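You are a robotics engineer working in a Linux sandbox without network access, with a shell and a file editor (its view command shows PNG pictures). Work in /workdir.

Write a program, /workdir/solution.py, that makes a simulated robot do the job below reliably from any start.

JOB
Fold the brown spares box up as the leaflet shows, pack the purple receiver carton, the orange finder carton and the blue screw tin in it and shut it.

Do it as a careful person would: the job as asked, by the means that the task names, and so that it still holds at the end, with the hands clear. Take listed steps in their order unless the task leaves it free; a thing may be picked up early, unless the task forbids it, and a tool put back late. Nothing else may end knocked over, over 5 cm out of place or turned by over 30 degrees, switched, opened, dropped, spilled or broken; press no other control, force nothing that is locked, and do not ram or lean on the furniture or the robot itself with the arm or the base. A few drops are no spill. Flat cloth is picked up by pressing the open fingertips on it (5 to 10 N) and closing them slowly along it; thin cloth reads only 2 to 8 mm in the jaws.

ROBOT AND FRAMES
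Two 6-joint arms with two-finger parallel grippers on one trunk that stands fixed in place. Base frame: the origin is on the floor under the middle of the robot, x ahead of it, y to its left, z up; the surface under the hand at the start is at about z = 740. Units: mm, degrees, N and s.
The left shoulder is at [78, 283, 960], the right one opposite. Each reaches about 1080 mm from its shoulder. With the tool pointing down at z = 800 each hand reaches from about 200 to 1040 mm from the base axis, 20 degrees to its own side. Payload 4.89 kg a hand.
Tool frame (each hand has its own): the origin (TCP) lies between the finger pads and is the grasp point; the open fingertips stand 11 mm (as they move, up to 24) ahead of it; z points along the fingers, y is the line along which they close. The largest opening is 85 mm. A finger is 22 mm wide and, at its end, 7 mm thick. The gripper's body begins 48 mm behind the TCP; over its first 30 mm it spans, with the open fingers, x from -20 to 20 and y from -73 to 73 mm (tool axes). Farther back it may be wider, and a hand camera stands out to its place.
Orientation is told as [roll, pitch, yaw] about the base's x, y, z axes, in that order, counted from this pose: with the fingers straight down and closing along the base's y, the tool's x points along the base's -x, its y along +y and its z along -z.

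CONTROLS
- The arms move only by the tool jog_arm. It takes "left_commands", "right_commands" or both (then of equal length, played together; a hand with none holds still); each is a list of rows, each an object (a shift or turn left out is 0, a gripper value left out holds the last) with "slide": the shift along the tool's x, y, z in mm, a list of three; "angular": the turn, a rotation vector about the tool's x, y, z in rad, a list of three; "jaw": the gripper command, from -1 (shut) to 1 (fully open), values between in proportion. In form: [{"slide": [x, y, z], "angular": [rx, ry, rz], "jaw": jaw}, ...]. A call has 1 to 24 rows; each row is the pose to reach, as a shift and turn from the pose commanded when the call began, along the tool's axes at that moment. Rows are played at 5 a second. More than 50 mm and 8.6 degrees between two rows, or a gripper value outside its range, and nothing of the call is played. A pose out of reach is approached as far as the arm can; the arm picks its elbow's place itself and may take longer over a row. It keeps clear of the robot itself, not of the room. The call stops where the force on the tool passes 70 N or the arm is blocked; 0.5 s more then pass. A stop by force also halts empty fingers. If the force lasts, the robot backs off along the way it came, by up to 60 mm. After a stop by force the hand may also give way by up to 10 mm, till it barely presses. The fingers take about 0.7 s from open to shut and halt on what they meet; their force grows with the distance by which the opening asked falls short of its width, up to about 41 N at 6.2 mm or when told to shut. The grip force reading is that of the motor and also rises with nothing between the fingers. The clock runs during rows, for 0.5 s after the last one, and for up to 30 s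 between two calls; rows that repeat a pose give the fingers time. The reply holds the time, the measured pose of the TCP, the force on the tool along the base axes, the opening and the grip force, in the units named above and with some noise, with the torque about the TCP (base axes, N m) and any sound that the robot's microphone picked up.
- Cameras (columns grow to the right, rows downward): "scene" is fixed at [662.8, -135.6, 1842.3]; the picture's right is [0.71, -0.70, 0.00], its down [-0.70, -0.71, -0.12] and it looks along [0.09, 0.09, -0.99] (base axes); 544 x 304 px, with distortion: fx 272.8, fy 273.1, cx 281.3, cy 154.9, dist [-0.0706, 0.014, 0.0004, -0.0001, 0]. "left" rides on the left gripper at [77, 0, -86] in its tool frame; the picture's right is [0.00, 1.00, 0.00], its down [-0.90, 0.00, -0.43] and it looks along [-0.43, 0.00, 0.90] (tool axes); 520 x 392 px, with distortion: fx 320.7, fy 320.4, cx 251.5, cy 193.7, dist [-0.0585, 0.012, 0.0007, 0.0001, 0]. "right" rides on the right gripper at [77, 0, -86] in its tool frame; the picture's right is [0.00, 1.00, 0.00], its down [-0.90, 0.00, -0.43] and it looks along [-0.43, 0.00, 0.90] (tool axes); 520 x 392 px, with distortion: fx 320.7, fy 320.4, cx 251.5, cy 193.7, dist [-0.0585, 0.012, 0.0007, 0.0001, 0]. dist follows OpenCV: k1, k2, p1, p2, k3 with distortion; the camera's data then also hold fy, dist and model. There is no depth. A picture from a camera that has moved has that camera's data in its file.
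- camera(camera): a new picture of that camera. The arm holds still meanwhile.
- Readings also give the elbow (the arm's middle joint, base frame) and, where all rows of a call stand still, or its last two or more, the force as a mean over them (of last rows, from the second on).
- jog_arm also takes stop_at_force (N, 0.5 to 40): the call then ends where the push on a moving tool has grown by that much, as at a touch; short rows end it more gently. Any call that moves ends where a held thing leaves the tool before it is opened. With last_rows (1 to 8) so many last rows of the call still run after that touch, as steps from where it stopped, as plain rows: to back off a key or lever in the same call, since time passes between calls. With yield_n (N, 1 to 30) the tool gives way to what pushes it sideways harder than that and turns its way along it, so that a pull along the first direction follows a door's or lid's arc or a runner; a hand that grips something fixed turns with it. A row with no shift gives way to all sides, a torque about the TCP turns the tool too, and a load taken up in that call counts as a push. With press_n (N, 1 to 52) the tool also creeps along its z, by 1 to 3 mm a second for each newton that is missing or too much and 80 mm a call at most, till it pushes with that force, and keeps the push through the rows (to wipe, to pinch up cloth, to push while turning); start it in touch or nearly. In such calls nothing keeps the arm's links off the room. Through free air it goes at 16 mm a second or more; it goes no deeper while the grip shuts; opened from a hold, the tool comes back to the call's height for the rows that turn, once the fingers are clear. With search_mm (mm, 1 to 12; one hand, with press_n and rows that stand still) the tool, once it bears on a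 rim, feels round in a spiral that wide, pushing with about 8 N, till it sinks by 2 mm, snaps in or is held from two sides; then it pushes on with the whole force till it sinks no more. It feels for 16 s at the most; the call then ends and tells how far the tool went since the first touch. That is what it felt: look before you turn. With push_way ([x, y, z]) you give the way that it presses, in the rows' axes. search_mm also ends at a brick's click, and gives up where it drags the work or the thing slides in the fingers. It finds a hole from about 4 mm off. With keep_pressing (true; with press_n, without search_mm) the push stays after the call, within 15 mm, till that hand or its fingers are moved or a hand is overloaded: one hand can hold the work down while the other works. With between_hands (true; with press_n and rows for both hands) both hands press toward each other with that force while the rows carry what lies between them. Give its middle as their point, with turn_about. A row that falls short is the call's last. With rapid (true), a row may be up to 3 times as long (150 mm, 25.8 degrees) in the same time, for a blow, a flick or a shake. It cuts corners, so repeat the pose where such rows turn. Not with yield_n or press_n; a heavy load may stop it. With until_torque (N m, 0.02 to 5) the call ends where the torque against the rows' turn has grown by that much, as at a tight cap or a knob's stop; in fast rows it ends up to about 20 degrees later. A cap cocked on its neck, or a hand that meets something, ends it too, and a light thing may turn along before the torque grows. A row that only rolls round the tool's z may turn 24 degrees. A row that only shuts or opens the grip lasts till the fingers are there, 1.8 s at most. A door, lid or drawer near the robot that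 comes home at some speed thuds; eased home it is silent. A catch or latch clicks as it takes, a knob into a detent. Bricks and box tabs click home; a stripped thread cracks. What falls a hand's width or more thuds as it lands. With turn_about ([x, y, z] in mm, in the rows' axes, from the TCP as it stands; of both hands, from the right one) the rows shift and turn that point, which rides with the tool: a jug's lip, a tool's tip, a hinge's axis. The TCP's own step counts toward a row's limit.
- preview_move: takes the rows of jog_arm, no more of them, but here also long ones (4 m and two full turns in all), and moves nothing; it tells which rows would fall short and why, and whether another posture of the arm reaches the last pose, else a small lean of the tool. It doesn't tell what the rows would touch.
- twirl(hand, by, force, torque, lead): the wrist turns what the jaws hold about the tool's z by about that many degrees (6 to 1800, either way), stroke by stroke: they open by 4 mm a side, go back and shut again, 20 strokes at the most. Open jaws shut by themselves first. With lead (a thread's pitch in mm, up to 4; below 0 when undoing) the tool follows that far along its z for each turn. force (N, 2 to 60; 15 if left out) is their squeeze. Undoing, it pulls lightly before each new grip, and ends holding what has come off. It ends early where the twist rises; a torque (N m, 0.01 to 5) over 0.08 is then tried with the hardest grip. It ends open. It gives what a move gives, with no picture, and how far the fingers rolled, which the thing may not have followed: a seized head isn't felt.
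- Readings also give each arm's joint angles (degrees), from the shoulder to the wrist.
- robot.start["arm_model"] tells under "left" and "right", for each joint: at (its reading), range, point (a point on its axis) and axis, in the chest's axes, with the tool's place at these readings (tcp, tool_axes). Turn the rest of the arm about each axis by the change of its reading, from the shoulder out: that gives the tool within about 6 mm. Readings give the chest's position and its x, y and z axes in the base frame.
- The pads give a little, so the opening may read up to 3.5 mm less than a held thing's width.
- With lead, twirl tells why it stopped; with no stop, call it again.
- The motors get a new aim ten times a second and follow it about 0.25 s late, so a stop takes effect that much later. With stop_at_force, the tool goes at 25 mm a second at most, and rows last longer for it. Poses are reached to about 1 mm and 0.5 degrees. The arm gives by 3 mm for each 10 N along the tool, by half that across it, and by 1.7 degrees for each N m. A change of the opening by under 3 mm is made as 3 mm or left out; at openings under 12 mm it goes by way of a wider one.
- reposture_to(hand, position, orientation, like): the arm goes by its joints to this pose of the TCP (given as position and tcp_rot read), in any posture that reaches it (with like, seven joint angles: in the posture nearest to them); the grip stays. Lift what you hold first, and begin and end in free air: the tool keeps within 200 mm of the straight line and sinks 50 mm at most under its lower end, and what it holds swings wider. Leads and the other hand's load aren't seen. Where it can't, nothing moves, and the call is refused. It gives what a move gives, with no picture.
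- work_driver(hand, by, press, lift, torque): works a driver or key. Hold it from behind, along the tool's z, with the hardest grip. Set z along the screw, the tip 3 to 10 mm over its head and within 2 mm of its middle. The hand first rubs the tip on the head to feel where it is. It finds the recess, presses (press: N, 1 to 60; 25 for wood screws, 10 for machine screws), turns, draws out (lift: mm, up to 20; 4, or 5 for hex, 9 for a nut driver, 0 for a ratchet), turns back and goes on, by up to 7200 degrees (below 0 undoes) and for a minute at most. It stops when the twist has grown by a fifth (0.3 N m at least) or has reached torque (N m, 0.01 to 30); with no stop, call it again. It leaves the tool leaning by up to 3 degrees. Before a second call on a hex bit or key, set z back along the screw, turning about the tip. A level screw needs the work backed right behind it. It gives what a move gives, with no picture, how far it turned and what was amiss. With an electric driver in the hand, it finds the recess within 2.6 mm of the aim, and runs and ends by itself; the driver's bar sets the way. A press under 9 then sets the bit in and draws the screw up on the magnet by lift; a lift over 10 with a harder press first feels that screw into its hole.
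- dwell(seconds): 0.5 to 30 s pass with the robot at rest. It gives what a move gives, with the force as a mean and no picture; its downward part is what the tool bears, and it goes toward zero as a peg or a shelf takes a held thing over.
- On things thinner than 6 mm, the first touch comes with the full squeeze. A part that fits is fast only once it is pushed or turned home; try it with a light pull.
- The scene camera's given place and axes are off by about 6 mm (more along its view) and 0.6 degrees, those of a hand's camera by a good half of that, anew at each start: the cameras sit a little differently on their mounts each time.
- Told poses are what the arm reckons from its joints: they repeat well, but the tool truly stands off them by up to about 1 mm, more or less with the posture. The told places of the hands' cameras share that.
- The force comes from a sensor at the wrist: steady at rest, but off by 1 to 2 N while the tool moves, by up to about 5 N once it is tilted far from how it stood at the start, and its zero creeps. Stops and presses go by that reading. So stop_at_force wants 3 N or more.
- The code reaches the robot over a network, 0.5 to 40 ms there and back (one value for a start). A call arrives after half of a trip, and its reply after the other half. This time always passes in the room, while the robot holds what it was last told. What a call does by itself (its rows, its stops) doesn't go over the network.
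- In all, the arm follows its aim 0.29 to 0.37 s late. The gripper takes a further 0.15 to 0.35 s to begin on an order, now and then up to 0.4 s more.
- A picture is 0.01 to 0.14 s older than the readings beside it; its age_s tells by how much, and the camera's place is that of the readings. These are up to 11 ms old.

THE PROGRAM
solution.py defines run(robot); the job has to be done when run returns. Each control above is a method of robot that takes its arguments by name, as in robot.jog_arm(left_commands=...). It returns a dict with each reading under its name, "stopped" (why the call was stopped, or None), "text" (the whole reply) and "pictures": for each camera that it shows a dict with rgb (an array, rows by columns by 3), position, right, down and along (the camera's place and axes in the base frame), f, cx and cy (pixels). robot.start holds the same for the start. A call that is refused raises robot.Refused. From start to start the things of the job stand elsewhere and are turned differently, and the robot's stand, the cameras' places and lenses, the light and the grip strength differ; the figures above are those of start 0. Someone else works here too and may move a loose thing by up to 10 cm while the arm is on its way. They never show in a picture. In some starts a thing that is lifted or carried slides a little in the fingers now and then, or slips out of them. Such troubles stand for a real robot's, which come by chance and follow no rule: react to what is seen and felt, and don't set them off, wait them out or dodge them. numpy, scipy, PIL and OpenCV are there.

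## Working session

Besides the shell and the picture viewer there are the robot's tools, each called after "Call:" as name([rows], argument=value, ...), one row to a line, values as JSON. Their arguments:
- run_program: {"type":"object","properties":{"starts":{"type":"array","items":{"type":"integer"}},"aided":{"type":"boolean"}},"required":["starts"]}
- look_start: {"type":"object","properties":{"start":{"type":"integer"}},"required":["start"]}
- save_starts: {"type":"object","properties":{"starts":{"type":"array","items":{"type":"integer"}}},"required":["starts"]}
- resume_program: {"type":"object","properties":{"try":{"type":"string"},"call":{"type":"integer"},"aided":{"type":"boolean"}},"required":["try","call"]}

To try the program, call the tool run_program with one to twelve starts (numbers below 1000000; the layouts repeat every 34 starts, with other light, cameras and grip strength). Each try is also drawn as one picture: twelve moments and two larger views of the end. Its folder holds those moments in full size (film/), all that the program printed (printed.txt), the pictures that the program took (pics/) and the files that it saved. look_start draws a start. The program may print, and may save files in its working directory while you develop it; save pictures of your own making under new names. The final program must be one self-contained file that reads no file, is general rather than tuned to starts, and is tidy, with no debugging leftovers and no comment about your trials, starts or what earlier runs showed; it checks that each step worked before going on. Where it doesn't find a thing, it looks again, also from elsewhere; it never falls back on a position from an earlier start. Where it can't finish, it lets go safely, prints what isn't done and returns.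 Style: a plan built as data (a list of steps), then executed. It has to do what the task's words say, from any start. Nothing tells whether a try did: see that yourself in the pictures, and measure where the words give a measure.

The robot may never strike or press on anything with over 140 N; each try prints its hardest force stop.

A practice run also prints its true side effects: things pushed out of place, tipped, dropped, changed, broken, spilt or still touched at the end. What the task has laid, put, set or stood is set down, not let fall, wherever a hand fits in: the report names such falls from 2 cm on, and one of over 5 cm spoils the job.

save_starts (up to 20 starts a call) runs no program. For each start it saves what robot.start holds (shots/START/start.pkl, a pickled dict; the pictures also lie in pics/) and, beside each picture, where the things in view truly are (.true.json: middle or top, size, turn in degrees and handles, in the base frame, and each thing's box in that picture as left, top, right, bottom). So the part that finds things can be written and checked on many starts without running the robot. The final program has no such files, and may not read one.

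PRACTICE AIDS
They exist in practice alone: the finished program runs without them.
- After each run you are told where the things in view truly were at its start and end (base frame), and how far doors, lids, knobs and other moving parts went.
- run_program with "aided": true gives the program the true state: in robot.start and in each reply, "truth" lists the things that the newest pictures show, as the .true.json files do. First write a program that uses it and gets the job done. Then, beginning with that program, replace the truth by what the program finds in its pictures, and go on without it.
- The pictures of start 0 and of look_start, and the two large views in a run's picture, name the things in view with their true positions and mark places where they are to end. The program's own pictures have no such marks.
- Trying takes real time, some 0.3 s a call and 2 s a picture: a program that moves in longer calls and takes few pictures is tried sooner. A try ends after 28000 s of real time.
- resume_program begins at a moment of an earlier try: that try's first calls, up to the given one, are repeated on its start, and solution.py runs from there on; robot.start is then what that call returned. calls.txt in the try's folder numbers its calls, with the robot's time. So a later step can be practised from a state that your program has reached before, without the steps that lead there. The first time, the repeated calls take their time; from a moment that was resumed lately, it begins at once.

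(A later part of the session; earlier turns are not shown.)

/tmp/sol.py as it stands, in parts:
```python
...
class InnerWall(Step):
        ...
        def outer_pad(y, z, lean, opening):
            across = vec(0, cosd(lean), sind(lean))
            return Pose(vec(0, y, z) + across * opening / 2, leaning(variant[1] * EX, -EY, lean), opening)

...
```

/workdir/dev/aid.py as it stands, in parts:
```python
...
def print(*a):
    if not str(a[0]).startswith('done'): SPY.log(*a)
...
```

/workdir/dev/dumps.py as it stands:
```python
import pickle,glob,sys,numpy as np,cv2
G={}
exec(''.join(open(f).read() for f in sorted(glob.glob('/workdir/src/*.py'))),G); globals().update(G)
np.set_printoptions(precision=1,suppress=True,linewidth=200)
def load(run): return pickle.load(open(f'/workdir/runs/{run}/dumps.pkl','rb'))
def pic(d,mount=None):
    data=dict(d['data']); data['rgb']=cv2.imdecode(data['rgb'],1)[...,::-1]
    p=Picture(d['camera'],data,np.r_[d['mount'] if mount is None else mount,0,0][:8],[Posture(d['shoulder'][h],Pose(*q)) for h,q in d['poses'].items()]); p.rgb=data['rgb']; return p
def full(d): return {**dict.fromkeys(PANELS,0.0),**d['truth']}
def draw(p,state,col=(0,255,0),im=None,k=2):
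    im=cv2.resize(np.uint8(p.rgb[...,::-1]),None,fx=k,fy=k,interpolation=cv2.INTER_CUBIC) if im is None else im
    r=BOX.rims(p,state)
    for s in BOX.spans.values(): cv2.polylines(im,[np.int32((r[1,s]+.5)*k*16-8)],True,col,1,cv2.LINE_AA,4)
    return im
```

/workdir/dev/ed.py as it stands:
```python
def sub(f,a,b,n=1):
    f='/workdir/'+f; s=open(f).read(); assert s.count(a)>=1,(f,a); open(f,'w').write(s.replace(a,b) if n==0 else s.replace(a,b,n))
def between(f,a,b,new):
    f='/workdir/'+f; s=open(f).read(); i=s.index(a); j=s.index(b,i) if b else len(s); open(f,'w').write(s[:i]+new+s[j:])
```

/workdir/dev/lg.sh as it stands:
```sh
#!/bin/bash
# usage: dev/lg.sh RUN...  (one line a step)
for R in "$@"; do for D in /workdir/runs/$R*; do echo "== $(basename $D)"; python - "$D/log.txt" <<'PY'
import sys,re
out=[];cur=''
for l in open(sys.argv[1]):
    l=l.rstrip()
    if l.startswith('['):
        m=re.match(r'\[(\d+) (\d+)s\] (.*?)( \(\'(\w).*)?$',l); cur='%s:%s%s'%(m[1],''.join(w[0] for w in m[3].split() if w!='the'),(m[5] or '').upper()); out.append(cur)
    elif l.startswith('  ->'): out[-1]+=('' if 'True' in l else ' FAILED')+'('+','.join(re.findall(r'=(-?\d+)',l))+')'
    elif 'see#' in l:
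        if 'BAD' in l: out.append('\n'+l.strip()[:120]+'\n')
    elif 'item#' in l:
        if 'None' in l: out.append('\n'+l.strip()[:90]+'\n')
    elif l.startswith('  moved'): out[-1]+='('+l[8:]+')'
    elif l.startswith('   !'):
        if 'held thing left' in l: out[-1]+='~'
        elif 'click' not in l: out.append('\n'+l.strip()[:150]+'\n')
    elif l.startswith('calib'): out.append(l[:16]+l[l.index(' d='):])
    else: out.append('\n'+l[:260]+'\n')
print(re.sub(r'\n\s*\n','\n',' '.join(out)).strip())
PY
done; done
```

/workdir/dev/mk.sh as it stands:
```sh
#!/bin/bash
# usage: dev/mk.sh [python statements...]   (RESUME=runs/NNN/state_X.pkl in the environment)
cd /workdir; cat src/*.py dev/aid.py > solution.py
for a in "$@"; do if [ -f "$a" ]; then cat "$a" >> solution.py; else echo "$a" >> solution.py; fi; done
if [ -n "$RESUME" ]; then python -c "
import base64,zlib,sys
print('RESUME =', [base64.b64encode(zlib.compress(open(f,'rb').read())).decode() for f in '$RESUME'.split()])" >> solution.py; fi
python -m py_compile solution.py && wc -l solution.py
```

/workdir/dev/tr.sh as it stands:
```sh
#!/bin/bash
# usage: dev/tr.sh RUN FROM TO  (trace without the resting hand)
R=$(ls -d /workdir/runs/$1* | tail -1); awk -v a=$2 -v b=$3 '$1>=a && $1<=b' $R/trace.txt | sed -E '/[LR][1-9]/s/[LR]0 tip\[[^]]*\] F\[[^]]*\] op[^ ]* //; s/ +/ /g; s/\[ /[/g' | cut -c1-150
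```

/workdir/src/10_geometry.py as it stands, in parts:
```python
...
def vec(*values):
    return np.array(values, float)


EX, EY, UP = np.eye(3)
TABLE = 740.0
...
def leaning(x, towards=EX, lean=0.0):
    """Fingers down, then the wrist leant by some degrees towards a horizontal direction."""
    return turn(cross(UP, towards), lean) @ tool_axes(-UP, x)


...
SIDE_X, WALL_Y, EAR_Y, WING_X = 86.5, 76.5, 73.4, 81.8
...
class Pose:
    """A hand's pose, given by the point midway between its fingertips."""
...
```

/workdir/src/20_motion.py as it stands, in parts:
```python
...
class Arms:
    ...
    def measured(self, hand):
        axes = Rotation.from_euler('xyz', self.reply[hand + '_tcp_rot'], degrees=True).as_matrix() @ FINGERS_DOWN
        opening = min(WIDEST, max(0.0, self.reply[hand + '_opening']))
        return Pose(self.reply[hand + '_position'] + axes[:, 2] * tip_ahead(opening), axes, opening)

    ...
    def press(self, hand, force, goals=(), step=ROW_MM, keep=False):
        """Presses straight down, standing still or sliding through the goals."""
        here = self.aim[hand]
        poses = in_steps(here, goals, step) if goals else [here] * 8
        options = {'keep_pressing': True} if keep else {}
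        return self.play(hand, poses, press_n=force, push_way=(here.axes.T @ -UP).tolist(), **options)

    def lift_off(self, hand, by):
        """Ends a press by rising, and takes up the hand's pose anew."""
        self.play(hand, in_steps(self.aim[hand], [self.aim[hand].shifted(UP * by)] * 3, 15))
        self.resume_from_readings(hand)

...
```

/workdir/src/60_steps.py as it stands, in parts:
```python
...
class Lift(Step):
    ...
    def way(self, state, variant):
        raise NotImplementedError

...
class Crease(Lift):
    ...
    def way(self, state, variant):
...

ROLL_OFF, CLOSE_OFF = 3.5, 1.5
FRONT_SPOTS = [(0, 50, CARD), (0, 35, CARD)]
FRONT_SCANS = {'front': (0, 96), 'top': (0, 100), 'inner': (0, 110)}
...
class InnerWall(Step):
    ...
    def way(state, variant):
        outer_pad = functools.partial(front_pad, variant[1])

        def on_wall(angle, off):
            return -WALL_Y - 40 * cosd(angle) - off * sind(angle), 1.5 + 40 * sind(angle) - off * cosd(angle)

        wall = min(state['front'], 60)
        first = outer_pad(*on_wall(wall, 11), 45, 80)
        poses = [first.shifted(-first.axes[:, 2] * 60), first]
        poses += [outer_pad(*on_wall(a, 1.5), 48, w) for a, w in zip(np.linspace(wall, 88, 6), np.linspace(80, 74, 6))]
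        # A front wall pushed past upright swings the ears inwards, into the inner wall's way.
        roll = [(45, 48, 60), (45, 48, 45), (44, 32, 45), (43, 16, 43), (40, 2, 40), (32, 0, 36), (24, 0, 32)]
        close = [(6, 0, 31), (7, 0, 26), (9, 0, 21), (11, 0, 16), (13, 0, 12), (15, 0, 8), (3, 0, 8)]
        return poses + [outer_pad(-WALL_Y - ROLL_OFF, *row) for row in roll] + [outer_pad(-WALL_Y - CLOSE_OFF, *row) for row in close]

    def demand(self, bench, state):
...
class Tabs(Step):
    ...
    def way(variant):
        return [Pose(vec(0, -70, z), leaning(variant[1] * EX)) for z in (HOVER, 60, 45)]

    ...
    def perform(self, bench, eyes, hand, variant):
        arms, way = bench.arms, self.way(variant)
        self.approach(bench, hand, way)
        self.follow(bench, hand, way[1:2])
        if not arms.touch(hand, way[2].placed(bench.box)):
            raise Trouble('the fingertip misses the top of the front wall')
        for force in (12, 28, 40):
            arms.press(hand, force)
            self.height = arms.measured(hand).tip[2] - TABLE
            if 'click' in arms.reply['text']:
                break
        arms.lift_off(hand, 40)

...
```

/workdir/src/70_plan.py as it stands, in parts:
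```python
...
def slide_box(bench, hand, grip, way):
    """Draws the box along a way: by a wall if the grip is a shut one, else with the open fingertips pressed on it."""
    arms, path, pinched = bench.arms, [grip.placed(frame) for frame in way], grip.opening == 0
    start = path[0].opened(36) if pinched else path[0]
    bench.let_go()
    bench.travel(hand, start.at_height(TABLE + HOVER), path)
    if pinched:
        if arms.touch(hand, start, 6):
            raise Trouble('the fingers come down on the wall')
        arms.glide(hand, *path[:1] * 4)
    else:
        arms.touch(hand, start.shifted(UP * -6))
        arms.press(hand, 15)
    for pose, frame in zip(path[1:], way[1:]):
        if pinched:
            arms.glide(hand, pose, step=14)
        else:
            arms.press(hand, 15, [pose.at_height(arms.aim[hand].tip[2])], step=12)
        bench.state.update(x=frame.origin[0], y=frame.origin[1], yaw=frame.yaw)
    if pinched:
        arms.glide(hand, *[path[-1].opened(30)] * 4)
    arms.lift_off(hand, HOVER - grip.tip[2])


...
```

```bash
cd /workdir; dev/tr.sh 061 223 229 | cut -c1-130; echo; dev/tr.sh 063_start110 291 297 | cut -c1-130; grep -h click runs/065_start106/log.txt runs/063_start110/log.txt runs/061_start5/log.txt; grep see runs/065_start106/log.txt;  ls runs/065_start106/film
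```

```text
223 457s L3 tip[0.8 -70. 79.6] F[0. -0.1 0.2] op0.0/21 
224 458s L1 tip[1. -69.6 60.7] F[-0.3 -0.2 0.5] op0.0/22 
225 460s L4 tip[0.8 -69.6 51.8] F[0.1 -0.4 0.8] op0.0/21 stop_=4.0 STOP inner=98 top=81
226 462s L8 tip[0.9 -69. 51.4] F[0.4 -0.8 10.8] op0.0/19 press=12 
227 464s L8 tip[0.8 -68. 50. ] F[3.8 -1.9 25.9] op0.0/19 press=28 inner=85 top=94
228 466s L8 tip[0.8 -68. 49.9] F[6.1 -4.8 38.9] op0.0/19 press=40 front=91
229 468s L5 tip[0.8 -69.7 73.4] F[0.1 -0.1 -0.3] op0.0/21 front=89

291 686s L12 tip[-0.6 -69.9 80. ] F[0.3 0.8 0.5] op0.0/19 
292 687s L1 tip[-0.6 -70. 60.1] F[0.3 0.5 0.2] op0.0/20 
293 688s L4 tip[-0.5 -69.9 51.9] F[-0.1 0.5 1.3] op0.0/15 stop_=4.0 STOP inner=98 top=81
294 690s L8 tip[-0.4 -70. 51.6] F[-1.9 2.2 10.7] op0.0/16 press=12 
295 693s L8 tip[-0.2 -70.5 50.1] F[-4.3 3.4 25.1] op0.0/15 press=28 back=-1 front=89 inner=85 top=94
296 695s L8 tip[0.1 -71.6 50.2] F[-4.9 3.8 38.2] op0.0/15 press=40 inner=84 top=95
297 697s L5 tip[-0.6 -70. 69.8] F[-0. 0.5 -0.2] op0.0/19 back=0
   ! [209] ['heard: click, click']
   ! [293] ['heard: click, click']
   ! [225] ['heard: click, click']
  see#0 l ok d=(-0.5 -0.7 -0.3) front 87/90 rfe 83/90 lfe 83/90 lbe 87/80 0.3s 
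  see#1 l ok d=(0.4 -0.6 -0.3) front 88/89 rfe 84/90 lfe 83/90 lbe 87/80 0.2s 
00_458s.png
01_458s.png
02_483s.png
03_483s.png
04_483s.png
05_483s.png
06_510s.png
07_510s.png
08_510s.png
09_510s.png
10_519s.png
11_519s.png
```

```bash
cd /workdir; python -c "
import cv2,numpy as np
ims=[cv2.imread(f'runs/065_start106/film/{n}.png') for n in ('06_510s','07_510s','08_510s','09_510s')]
print([i.shape for i in ims])
cv2.imwrite('/tmp/m.png',np.vstack([np.hstack(ims[:2]),np.hstack(ims[2:])]))"; PYTHONPATH=dev:$PYTHONPATH python -c "
from dumps import *
for d in load('065_start106'): print(d['call'],{k:round(float(d['truth'][k]),1) for k in ('x','y','yaw')},{k:round(float(d['uses'][0][4][k]),1) for k in ('x','y','yaw')})
for d in load('063_start106')[20:26]: print(d['call'],{k:round(float(d['truth'][k]),1) for k in ('x','y','yaw')})"
```

```text
[(400, 640, 3), (400, 640, 3), (400, 640, 3), (400, 640, 3)]
214 {'x': 739.0, 'y': 75.0, 'yaw': -142.0} {'x': 738.9, 'y': 75.9, 'yaw': -142.3}
227 {'x': 733.0, 'y': 79.0, 'yaw': -142.0} {'x': 732.3, 'y': 79.2, 'yaw': -142.3}
161 {'x': 737.0, 'y': 79.0, 'yaw': -142.0}
167 {'x': 737.0, 'y': 79.0, 'yaw': -142.0}
177 {'x': 736.0, 'y': 78.0, 'yaw': -142.0}
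191 {'x': 739.0, 'y': 75.0, 'yaw': -142.0}
207 {'x': 735.0, 'y': 76.0, 'yaw': -142.0}
216 {'x': 736.0, 'y': 76.0, 'yaw': -142.0}
```

View /tmp/m.png

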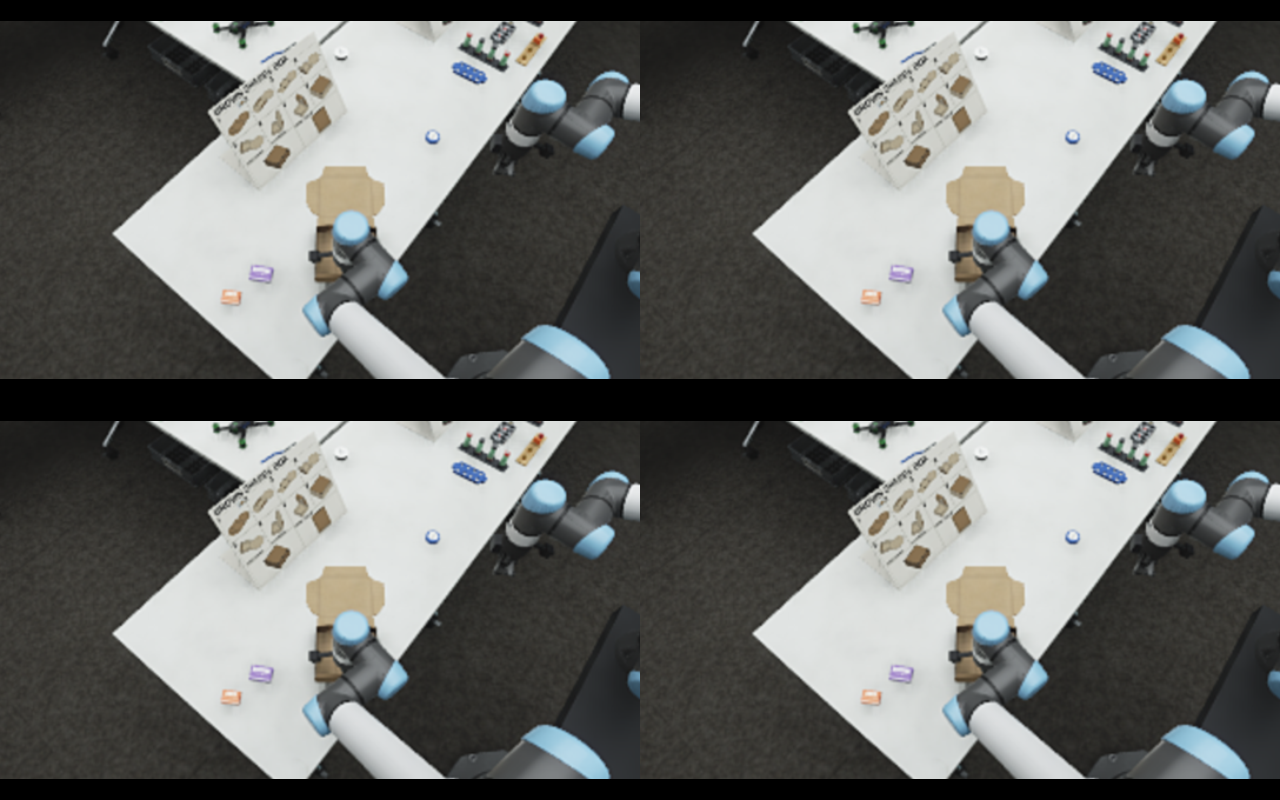

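```bash
cd /workdir; cat > /tmp/e.py <<'EOF'
from ed import *
S='src/60_steps.py'
sub(S, "Pose(vec(0, -70, z), leaning(variant[1] * EX))", "Pose(vec(0, -72, z), leaning(variant[1] * EY))")
between(S, "        for force in (12, 28, 40):", "        arms.lift_off(hand, 40)", """        arms.press(hand, 15)
        arms.press(hand, 30)
        self.height = arms.measured(hand).tip[2] - TABLE
""")
sub(S, "ROLL_OFF, CLOSE_OFF = 3.5, 1.5\n", "")
sub(S, """        return poses + [outer_pad(-WALL_Y - ROLL_OFF, *row) for row in roll] + [outer_pad(-WALL_Y - CLOSE_OFF, *row) for row in close]
""", """        return poses + [outer_pad(-WALL_Y - off, *row) for off, rows in ((3.5, roll), (2, close)) for row in rows]
""")
sub(S, """        # A front wall pushed past upright swings the ears inwards, into the inner wall's way.
""", """        # The front wall stays just short of upright: past that it swings the ears into the inner wall's way.
""")
EOF
PYTHONPATH=dev python /tmp/e.py; dev/mk.sh "OVERRIDE=False"; python dev/dry.py 19 | tail -2 | cut -c1-100
```

```text
2017 solution.py
end: 81 calls 0s cpu 14s 
81 0s L24 tip[ 241.4 -206.8  207.9] F[0. 0. 0.] op0.0/0  
```

Call:
run_program(starts=[109,117,101,107], aided=true)

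```text
start 109: the program ran to its end; ended at 954 s after 400 calls; force stops 0; side effects: none; picture: runs/066_start109/film.png
truly, at the start (base frame, mm): brown spares box middle [814.0, 160.0, 741.0], turned 161.0 degrees; purple receiver carton middle [788.0, 508.0, 749.0], turned -167.0 degrees; brown spares box inside top [813.0, 159.0, 743.0], turned 161.0 degrees; orange finder carton middle [740.0, 395.0, 749.0], turned -104.0 degrees; blue screw tin middle [669.0, -276.0, 749.0], turned 116.0 degrees; brown spares box right lid wing middle [653.0, 5.0, 741.0], turned to 0.0 degrees (shut 90.0, open 0.0); brown spares box lid flap middle [719.0, -111.0, 741.0], turned to 0.0 degrees (shut 90.0, open 0.0); brown spares box right front ear middle [743.0, 293.0, 741.0], turned to -0.0 degrees (shut 90.0, open 0.0); brown spares box right side middle [709.0, 197.0, 741.0], turned to 0.0 degrees (shut 90.0, open 0.0); brown spares box lid middle [749.0, -25.0, 741.0], turned to 0.0 degrees (shut 90.0, open 0.0); brown spares box right back ear middle [676.0, 102.0, 741.0], turned to 0.0 degrees (shut 90.0, open 0.0); brown spares box back wall middle [780.0, 65.0, 741.0], turned to -0.0 degrees (shut 90.0, open 0.0); brown spares box front wall middle [847.0, 255.0, 741.0], turned to -0.0 degrees (shut 90.0, open 0.0); brown spares box wall top middle [856.0, 281.0, 741.0], turned to -0.0 degrees (shut 90.0, open 0.0); brown spares box left lid wing middle [842.0, -61.0, 741.0], turned to 0.0 degrees (shut 90.0, open 0.0); brown spares box inner wall middle [865.0, 307.0, 741.0], turned to 0.0 degrees (shut 90.0, open 0.0)
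truly, at the end (base frame, mm): brown spares box middle [717.0, 45.0, 741.0], turned -167.0 degrees; purple receiver carton middle [754.0, 65.0, 752.0], turned 13.0 degrees; brown spares box inside top [717.0, 43.0, 743.0], turned -167.0 degrees; orange finder carton middle [679.0, 48.0, 752.0], turned -167.0 degrees; blue screw tin middle [727.0, 3.0, 752.0], turned 130.0 degrees; brown spares box right lid wing middle [638.0, 22.0, 770.0], turned to 90.3 degrees (shut 90.0, open 0.0); brown spares box right side middle [632.0, 25.0, 766.0], turned to 89.4 degrees (shut 90.0, open 0.0); brown spares box wall top middle [700.0, 117.0, 790.0], turned to 87.4 degrees (shut 90.0, open 0.0); brown spares box lid middle [718.0, 38.0, 788.0], turned to 93.5 degrees (shut 90.0, open 0.0); brown spares box lid flap middle [702.0, 109.0, 767.0], turned to 86.2 degrees (shut 90.0, open 0.0); brown spares box inner wall middle [701.0, 113.0, 766.0], turned to 91.7 degrees (shut 90.0, open 0.0); brown spares box front wall middle [699.0, 120.0, 766.0], turned to 89.4 degrees (shut 90.0, open 0.0); brown spares box right back ear middle [675.0, -40.0, 766.0], turned to 89.4 degrees (shut 90.0, open 0.0); brown spares box back wall middle [734.0, -31.0, 766.0], turned to 87.4 degrees (shut 90.0, open 0.0); brown spares box left lid wing middle [796.0, 59.0, 770.0], turned to 95.8 degrees (shut 90.0, open 0.0); brown spares box left side middle [801.0, 65.0, 766.0], turned to 89.9 degrees (shut 90.0, open 0.0)
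truly, parts that move: brown spares box right lid wing turns from 90 (shut) to 0 (open) degrees: 0 at the start, 0 to 161.4 on the way, 90.3 at the end; brown spares box lid flap turns from 90 (shut) to 0 (open) degrees: 0 at the start, 0 to 109.3 on the way, 86.2 at the end; brown spares box right front ear turns from 90 (shut) to 0 (open) degrees: -0 at the start, -54.4 to 159.2 on the way, 89.6 at the end; brown spares box right side turns from 90 (shut) to 0 (open) degrees: 0 at the start, 0 to 153.3 on the way, 89.4 at the end; brown spares box lid turns from 90 (shut) to 0 (open) degrees: 0 at the start, -3.1 to 93.5 on the way, 93.5 at the end; brown spares box right back ear turns from 90 (shut) to 0 (open) degrees: 0 at the start, -54.4 to 156.9 on the way, 89.4 at the end; brown spares box back wall turns from 90 (shut) to 0 (open) degrees: -0 at the start, -0.3 to 90.5 on the way, 87.4 at the end; brown spares box front wall turns from 90 (shut) to 0 (open) degrees: -0 at the start, -0 to 93.3 on the way, 89.4 at the end

start 117: the program ran to its end; ended at 1067 s after 449 calls; force stops 0; side effects: none; picture: runs/066_start117/film.png
truly, at the start (base frame, mm): brown spares box middle [825.0, 254.0, 741.0], turned -167.0 degrees; purple receiver carton middle [774.0, 500.0, 749.0], turned -65.0 degrees; brown spares box inside top [825.0, 253.0, 743.0], turned -167.0 degrees; orange finder carton middle [1021.0, 427.0, 749.0], turned -177.0 degrees; blue screw tin middle [774.0, -284.0, 749.0], turned 174.0 degrees; brown spares box right front ear middle [693.0, 328.0, 741.0], turned to -0.0 degrees (shut 90.0, open 0.0); brown spares box right side middle [717.0, 229.0, 741.0], turned to 0.0 degrees (shut 90.0, open 0.0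); brown spares box right lid wing middle [773.0, 37.0, 741.0], turned to 0.0 degrees (shut 90.0, open 0.0); brown spares box right back ear middle [740.0, 131.0, 741.0], turned to 0.0 degrees (shut 90.0, open 0.0); brown spares box inner wall middle [789.0, 405.0, 741.0], turned to 0.0 degrees (shut 90.0, open 0.0); brown spares box wall top middle [795.0, 379.0, 741.0], turned to -0.0 degrees (shut 90.0, open 0.0); brown spares box front wall middle [801.0, 352.0, 741.0], turned to -0.0 degrees (shut 90.0, open 0.0)
truly, at the end (base frame, mm): brown spares box middle [792.0, 106.0, 741.0], turned 166.0 degrees; purple receiver carton middle [832.0, 110.0, 752.0], turned -14.0 degrees; brown spares box inside top [792.0, 105.0, 743.0], turned 166.0 degrees; orange finder carton middle [756.0, 126.0, 752.0], turned 167.0 degrees; blue screw tin middle [781.0, 65.0, 752.0], turned -169.0 degrees; brown spares box right lid wing middle [711.0, 121.0, 770.0], turned to 89.8 degrees (shut 90.0, open 0.0); brown spares box right side middle [708.0, 127.0, 766.0], turned to 89.6 degrees (shut 90.0, open 0.0); brown spares box wall top middle [809.0, 178.0, 789.0], turned to 91.3 degrees (shut 90.0, open 0.0); brown spares box lid middle [790.0, 99.0, 788.0], turned to 93.4 degrees (shut 90.0, open 0.0); brown spares box lid flap middle [807.0, 170.0, 768.0], turned to 86.2 degrees (shut 90.0, open 0.0); brown spares box inner wall middle [808.0, 174.0, 766.0], turned to 87.8 degrees (shut 90.0, open 0.0); brown spares box front wall middle [810.0, 181.0, 766.0], turned to 89.4 degrees (shut 90.0, open 0.0); brown spares box right back ear middle [717.0, 49.0, 766.0], turned to 89.4 degrees (shut 90.0, open 0.0); brown spares box back wall middle [774.0, 31.0, 766.0], turned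 to 87.4 degrees (shut 90.0, open 0.0); brown spares box left lid wing middle [869.0, 83.0, 770.0], turned to 96.2 degrees (shut 90.0, open 0.0); brown spares box left side middle [876.0, 86.0, 766.0], turned to 89.4 degrees (shut 90.0, open 0.0)
truly, parts that move: brown spares box right front ear turns from 90 (shut) to 0 (open) degrees: -0 at the start, -56.1 to 162.2 on the way, 89.6 at the end; brown spares box right side turns from 90 (shut) to 0 (open) degrees: 0 at the start, 0 to 153.8 on the way, 89.6 at the end; brown spares box right lid wing turns from 90 (shut) to 0 (open) degrees: 0 at the start, 0 to 160.8 on the way, 89.8 at the end; brown spares box right back ear turns from 90 (shut) to 0 (open) degrees: 0 at the start, -56.1 to 164.9 on the way, 89.4 at the end; brown spares box inner wall turns from 90 (shut) to 0 (open) degrees: 0 at the start, 0 to 108.9 on the way, 87.8 at the end; brown spares box wall top turns from 90 (shut) to 0 (open) degrees: -0 at the start, -0 to 97.3 on the way, 91.3 at the end; brown spares box front wall turns from 90 (shut) to 0 (open) degrees: -0 at the start, -0.1 to 91.6 on the way, 89.4 at the end; brown spares box left side turns from 90 (shut) to 0 (open) degrees: 0 at the start, 0 to 156 on the way, 89.4 at the end

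start 101: the program ran to its end; ended at 877 s after 393 calls; force stops 0; side effects: none; picture: runs/066_start101/film.png
truly, at the start (base frame, mm): brown spares box middle [622.0, -78.0, 741.0], turned -120.0 degrees; purple receiver carton middle [367.0, 28.0, 749.0], turned 129.0 degrees; brown spares box inside top [623.0, -78.0, 743.0], turned -120.0 degrees; orange finder carton middle [278.0, 25.0, 749.0], turned -62.0 degrees; blue screw tin middle [960.0, -123.0, 749.0], turned -119.0 degrees; brown spares box right back ear middle [653.0, -223.0, 741.0], turned to 0.0 degrees (shut 90.0, open 0.0); brown spares box right side middle [566.0, -173.0, 741.0], turned to 0.0 degrees (shut 90.0, open 0.0); brown spares box right lid wing middle [743.0, -265.0, 741.0], turned to 0.0 degrees (shut 90.0, open 0.0); leaflet middle [779.0, 315.0, 873.0], turned 4.0 degrees; brown spares box back wall middle [709.0, -128.0, 741.0], turned to -0.0 degrees (shut 90.0, open 0.0); brown spares box left front ear middle [589.0, 70.0, 741.0], turned to -0.0 degrees (shut 90.0, open 0.0); brown spares box right front ear middle [477.0, -121.0, 741.0], turned to -0.0 degrees (shut 90.0, open 0.0); brown spares box lid middle [791.0, -176.0, 741.0], turned to -0.0 degrees (shut 90.0, open 0.0); brown spares box left side middle [677.0, 18.0, 741.0], turned to -0.0 degrees (shut 90.0, open 0.0); brown spares box front wall middle [535.0, -27.0, 741.0], turned to -0.0 degrees (shut 90.0, open 0.0); brown spares box inner wall middle [488.0, 1.0, 741.0], turned to 0.0 degrees (shut 90.0, open 0.0)
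truly, at the end (base frame, mm): brown spares box middle [579.0, -45.0, 741.0], turned -106.0 degrees; purple receiver carton middle [577.0, -9.0, 752.0], turned 74.0 degrees; brown spares box inside top [580.0, -45.0, 743.0], turned -106.0 degrees; orange finder carton middle [556.0, -79.0, 752.0], turned -106.0 degrees; brown spares box right lid wing middle [560.0, -125.0, 770.0], turned to 90.1 degrees (shut 90.0, open 0.0); brown spares box right side middle [555.0, -128.0, 766.0], turned to 89.3 degrees (shut 90.0, open 0.0); brown spares box wall top middle [508.0, -25.0, 790.0], turned to 87.7 degrees (shut 90.0, open 0.0); brown spares box lid middle [585.0, -47.0, 789.0], turned to 93.1 degrees (shut 90.0, open 0.0); brown spares box lid flap middle [516.0, -27.0, 769.0], turned to 86.6 degrees (shut 90.0, open 0.0); brown spares box inner wall middle [512.0, -26.0, 766.0], turned to 91.5 degrees (shut 90.0, open 0.0); brown spares box front wall middle [505.0, -24.0, 766.0], turned to 89.4 degrees (shut 90.0, open 0.0); brown spares box right back ear middle [633.0, -123.0, 766.0], turned to 89.4 degrees (shut 90.0, open 0.0); brown spares box back wall middle [653.0, -66.0, 766.0], turned to 87.4 degrees (shut 90.0, open 0.0); brown spares box left lid wing middle [605.0, 31.0, 771.0], turned to 95.8 degrees (shut 90.0, open 0.0); brown spares box left side middle [603.0, 39.0, 766.0], turned to 89.3 degrees (shut 90.0, open 0.0); brown spares box left back ear middle [666.0, -8.0, 766.0], turned to 89.4 degrees (shut 90.0, open 0.0)
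truly, parts that move: brown spares box right back ear turns from 90 (shut) to 0 (open) degrees: 0 at the start, -59.9 to 162.5 on the way, 89.4 at the end; brown spares box right side turns from 90 (shut) to 0 (open) degrees: 0 at the start, 0 to 154.9 on the way, 89.3 at the end; brown spares box right lid wing turns from 90 (shut) to 0 (open) degrees: 0 at the start, 0 to 163.4 on the way, 90.1 at the end; brown spares box back wall turns from 90 (shut) to 0 (open) degrees: -0 at the start, -0.1 to 90.5 on the way, 87.4 at the end; brown spares box left front ear turns from 90 (shut) to 0 (open) degrees: -0 at the start, -67.9 to 159.9 on the way, 89.6 at the end; brown spares box right front ear turns from 90 (shut) to 0 (open) degrees: -0 at the start, -60 to 159.9 on the way, 89.6 at the end; brown spares box lid turns from 90 (shut) to 0 (open) degrees: -0 at the start, -1.2 to 93.1 on the way, 93.1 at the end; brown spares box left side turns from 90 (shut) to 0 (open) degrees: -0 at the start, -0 to 157.4 on the way, 89.3 at the end

start 107: the program ran to its end; ended at 988 s after 425 calls; force stops 0; side effects: none; picture: runs/066_start107/film.png
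truly, at the start (base frame, mm): brown spares box middle [767.0, 51.0, 741.0], turned 127.0 degrees; purple receiver carton middle [423.0, 151.0, 749.0], turned 180.0 degrees; brown spares box inside top [765.0, 50.0, 743.0], turned 127.0 degrees; orange finder carton middle [433.0, 35.0, 749.0], turned -100.0 degrees; blue screw tin middle [994.0, -7.0, 749.0], turned 140.0 degrees; brown spares box lid flap middle [538.0, -123.0, 741.0], turned to 0.0 degrees (shut 90.0, open 0.0); brown spares box lid middle [611.0, -68.0, 741.0], turned to -0.0 degrees (shut 90.0, open 0.0); brown spares box left lid wing middle [669.0, -149.0, 741.0], turned to 0.0 degrees (shut 90.0, open 0.0); brown spares box right lid wing middle [547.0, 10.0, 741.0], turned to 0.0 degrees (shut 90.0, open 0.0); leaflet middle [688.0, 402.0, 873.0], turned -17.0 degrees; brown spares box back wall middle [686.0, -10.0, 741.0], turned to -0.0 degrees (shut 90.0, open 0.0); brown spares box left back ear middle [754.0, -97.0, 741.0], turned to 0.0 degrees (shut 90.0, open 0.0); brown spares box right back ear middle [620.0, 78.0, 741.0], turned to 0.0 degrees (shut 90.0, open 0.0); brown spares box right side middle [699.0, 139.0, 741.0], turned to -0.0 degrees (shut 90.0, open 0.0); brown spares box right front ear middle [781.0, 201.0, 741.0], turned to -0.0 degrees (shut 90.0, open 0.0); brown spares box left side middle [834.0, -37.0, 741.0], turned to 0.0 degrees (shut 90.0, open 0.0)
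truly, at the end (base frame, mm): brown spares box middle [609.0, 139.0, 741.0], turned -143.0 degrees; purple receiver carton middle [633.0, 169.0, 752.0], turned -143.0 degrees; brown spares box inside top [610.0, 137.0, 743.0], turned -143.0 degrees; orange finder carton middle [572.0, 125.0, 752.0], turned -143.0 degrees; brown spares box right lid wing middle [545.0, 86.0, 770.0], turned to 89.9 degrees (shut 90.0, open 0.0); brown spares box right side middle [539.0, 87.0, 766.0], turned to 89.3 degrees (shut 90.0, open 0.0); brown spares box wall top middle [565.0, 198.0, 790.0], turned to 85.1 degrees (shut 90.0, open 0.0); brown spares box lid middle [613.0, 133.0, 789.0], turned to 93.2 degrees (shut 90.0, open 0.0); brown spares box lid flap middle [570.0, 191.0, 768.0], turned to 86.5 degrees (shut 90.0, open 0.0); brown spares box inner wall middle [567.0, 195.0, 766.0], turned to 94.1 degrees (shut 90.0, open 0.0); brown spares box front wall middle [563.0, 200.0, 766.0], turned to 89.4 degrees (shut 90.0, open 0.0); brown spares box right back ear middle [605.0, 44.0, 766.0], turned to 89.5 degrees (shut 90.0, open 0.0); brown spares box back wall middle [655.0, 77.0, 766.0], turned to 87.4 degrees (shut 90.0, open 0.0); brown spares box left lid wing middle [675.0, 183.0, 770.0], turned to 96.2 degrees (shut 90.0, open 0.0); brown spares box left side middle [678.0, 191.0, 766.0], turned to 89.3 degrees (shut 90.0, open 0.0); brown spares box left back ear middle [701.0, 116.0, 766.0], turned to 89.4 degrees (shut 90.0, open 0.0)
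truly, parts that move: brown spares box lid flap turns from 90 (shut) to 0 (open) degrees: 0 at the start, 0 to 108.9 on the way, 86.5 at the end; brown spares box lid turns from 90 (shut) to 0 (open) degrees: -0 at the start, -0.3 to 93.2 on the way, 93.2 at the end; brown spares box left lid wing turns from 90 (shut) to 0 (open) degrees: 0 at the start, 0 to 163.6 on the way, 96.2 at the end; brown spares box right lid wing turns from 90 (shut) to 0 (open) degrees: 0 at the start, 0 to 160.5 on the way, 89.9 at the end; brown spares box back wall turns from 90 (shut) to 0 (open) degrees: -0 at the start, -0.6 to 90.5 on the way, 87.4 at the end; brown spares box left back ear turns from 90 (shut) to 0 (open) degrees: 0 at the start, -65.4 to 156.5 on the way, 89.4 at the end; brown spares box right back ear turns from 90 (shut) to 0 (open) degrees: 0 at the start, -57.1 to 160.8 on the way, 89.5 at the end; brown spares box right side turns from 90 (shut) to 0 (open) degrees: -0 at the start, -0 to 154.1 on the way, 89.3 at the end
```

```bash
cd /workdir; dev/lg.sh 066
```

```text
== 066_start101
see#1 l ok d=(-4.7 0.7 -0.6) 0.2s BAD
 calibrated True  d=(-0.0 -1.5 -0.2) 34:frsuR(93,-33,-33) 56:flsuL(94,-38,-38) 83:tlbeiL(80,88) 89:tlfeiL(81,87) 105:trbeiR(83,84) 121:trfeiR(81,86) 137:sfwuL(52,44,19) 163:riwiL~(90,80,99) 185:pthR(89,91,88) 197:ffuR(58) 221:flwuR(96) 246:m(-32 31 -345) 258:frwuR(97) 280:llotR(26,-1) 301:sbwuR(38,-0) 308:pprcR() 326:pofcL() 342:pbstR() 357:slR(87,93,87,96,90) 
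The box is folded, packed and shut.
end: 393 calls 877s cpu 34s back=87 flap=87 front=89 inner=92 lbe=89 lfe=90 ls=89 lw=96 lid=93 rbe=89 rfe=90 rs=89 rw=90 top=88
== 066_start107
calibrated True  d=(-0.5 0.4 0.2) 34:frsuL(92,-31,-31) 58:flsuR(94,-37,-37) 85:trfeiL(79,86) 103:tlbeiR(80,87) 120:trbeiL(82,87) 138:m(-149 28 -285) 156:tlfeiL(84,85) 170:sfwuL 
see#23 l ok d=(1.2 1.0 -0.1) front 52/53 top 52/39 inner 8/19 lfe 92/84 1.1s BAD
(53,39,19) 194:riwiL~(90,77,102) 216:pthR(89,92,88) 228:flwuR(97) 250:m(0 60 15) 263:ffuR(57) 286:frwuR(95) 311:llotR(24,-0) 332:sbwuR(37,-0) 339:pprcL() 357:pofcL() 371:pbstR() 390:slR(87,93,86,96,90) 
The box is folded, packed and shut.
end: 425 calls 988s cpu 35s back=87 flap=86 front=89 inner=94 lbe=89 lfe=90 ls=89 lw=96 lid=93 rbe=90 rfe=90 rs=89 rw=90 top=85
== 066_start109
calibrated True  d=(0.8 -2.0 -0.2) 34:frsuL(92,-30,-30) 58:m(-90 -120 -330) 73:flsuL(93,-35,-35) 97:tlfeiL(79,86) 103:trbeiR(80,86) 121:trfeiL(81,86) 138:tlbeiR(86,84) 155:sfwuL 
see#22 l ok d=(-0.6 -1.1 -0.3) front 52/53 top 52/37 inner 7/20 1.1s BAD
(53,37,20) 180:riwiL~~(90,81,98) 204:pthR(89,91,88) 216:ffuR(58) 239:frwuR(96) 263:flwuR(97) 288:llotR(32,-2) 308:sbwuR(38,-0) 315:pprcL() 334:pofcL() 348:pbstR() 364:slR(87,94,86,96,90) 
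The box is folded, packed and shut.
end: 400 calls 954s cpu 39s back=87 flap=86 front=89 inner=92 lbe=89 lfe=90 ls=90 lw=96 lid=94 rbe=89 rfe=90 rs=89 rw=90 top=87
== 066_start117
calibrated True  d=(-0.0 -0.6 0.5) 32:m~(-27 -2 -360) 41:flsuL(93,-35,-35) 65:frsuR 
see#12 r ok d=(-1.2 -0.5 0.2) rs 91/92 rfe -31/-31 rbe 11/-31 0.8s BAD
(92,-31,-31) 92:tlfeiL(83,84) 108:trfeiL(82,84) 124:tlbeiL(83,87) 142:m(-0 -150 330) 161:trbeiR(84,84) 176:sfwuL 
see#23 l ok d=(-0.6 -0.8 -0.1) front 50/52 top 54/40 inner 6/18 lbe 90/82 1.1s BAD
(52,40,18) 201:riwiL 
roll the inner wall in: the inner wall jams between the fingers
 FAILED(52,37,18) 214:riwiL~~(90,81,98) 245:pthL(89,91,88) 258:ffuR(55) 281:frwuL(95) 308:flwuR(97) 333:llotR(26,-0) 355:sbwuR(37,-0) 363:pprcL() 381:pofcL() 395:pbstR() 411:slR(87,93,86,96,90) 
The box is folded, packed and shut.
end: 449 calls 1067s cpu 39s back=87 flap=86 front=89 inner=88 lbe=89 lfe=90 ls=89 lw=96 lid=93 rbe=89 rfe=90 rs=90 rw=90 top=91
```

```bash
cd /workdir && wc -l src/*.py && cat dev/mk.sh && ls runs | tail -20 && dev/tr.sh 066_start117 201 214
```

```text
  282 src/10_geometry.py
  114 src/20_motion.py
  252 src/30_vision.py
  291 src/40_bench.py
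  214 src/45_eyes.py
  613 src/60_steps.py
  136 src/70_plan.py
 1902 total
#!/bin/bash
# usage: dev/mk.sh [python statements...]   (RESUME=runs/NNN/state_X.pkl in the environment)
cd /workdir; cat src/*.py dev/aid.py > solution.py
for a in "$@"; do if [ -f "$a" ]; then cat "$a" >> solution.py; else echo "$a" >> solution.py; fi; done
if [ -n "$RESUME" ]; then python -c "
import base64,zlib,sys
print('RESUME =', [base64.b64encode(zlib.compress(open(f,'rb').read())).decode() for f in '$RESUME'.split()])" >> solution.py; fi
python -m py_compile solution.py && wc -l solution.py
058_start5
059_start5
060_start5
061_start5
062_start100
062_start101
062_start102
062_start103
062_start104
062_start105
063_start106
063_start109
063_start110
063_start117
064_start106
065_start106
066_start101
066_start107
066_start109
066_start117
202 510s L21 tip[-0.3 -123.8 95.6] F[0.8 -1.6 1. ] op80.0/0 
203 513s L8 tip[-0.5 -54.5 68.9] F[-0.2 -4.1 1.1] op74.1/1 front=85 lfe=89 ls=86 rfe=89 rs=86
204 514s L3 tip[-0. -59.7 66.7] F[1.2 -2.5 -0.3] op60.5/1 
205 516s L4 tip[-0.2 -67.8 62.5] F[0.9 -4.3 1.2] op56.6/28 front=75 inner=25 lfe=88 rfe=88 top=38
206 517s L4 tip[-0.5 -65.2 61.8] F[1.3 -2.4 0.5] op71.0/1 front=70 inner=18 lfe=87 rfe=87 top=37
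207 518s L4 tip[-0.1 -65. 61.6] F[1. -2.5 1. ] op85.0/0 front=59 lfe=86 rfe=86
208 520s L5 tip[-0.6 -117. 108.5] F[1.3 -0.9 0. ] op85.0/0 front=52 lfe=85 rfe=84
209 522s R4 tip[7.6 29.2 12.6] F[-2.5 -0.2 0.4] op0.0/23 lfe=84
210 522s R2 tip[7. 28.9 90. ] F[-2.1 -0.8 -0.9] op0.0/23 
211 526s R12 tip[176. 454. 199.6] F[-0.2 -0.5 -0.2] op0.0/24 
212 529s L7 tip[-22.5 -40.2 251.5] F[0.6 -0.8 -0.4] op0.0/21 
213 530s L1 tip[-22.5 -40.3 251.8] F[0.6 -0.8 -0.1] op0.0/21 
```

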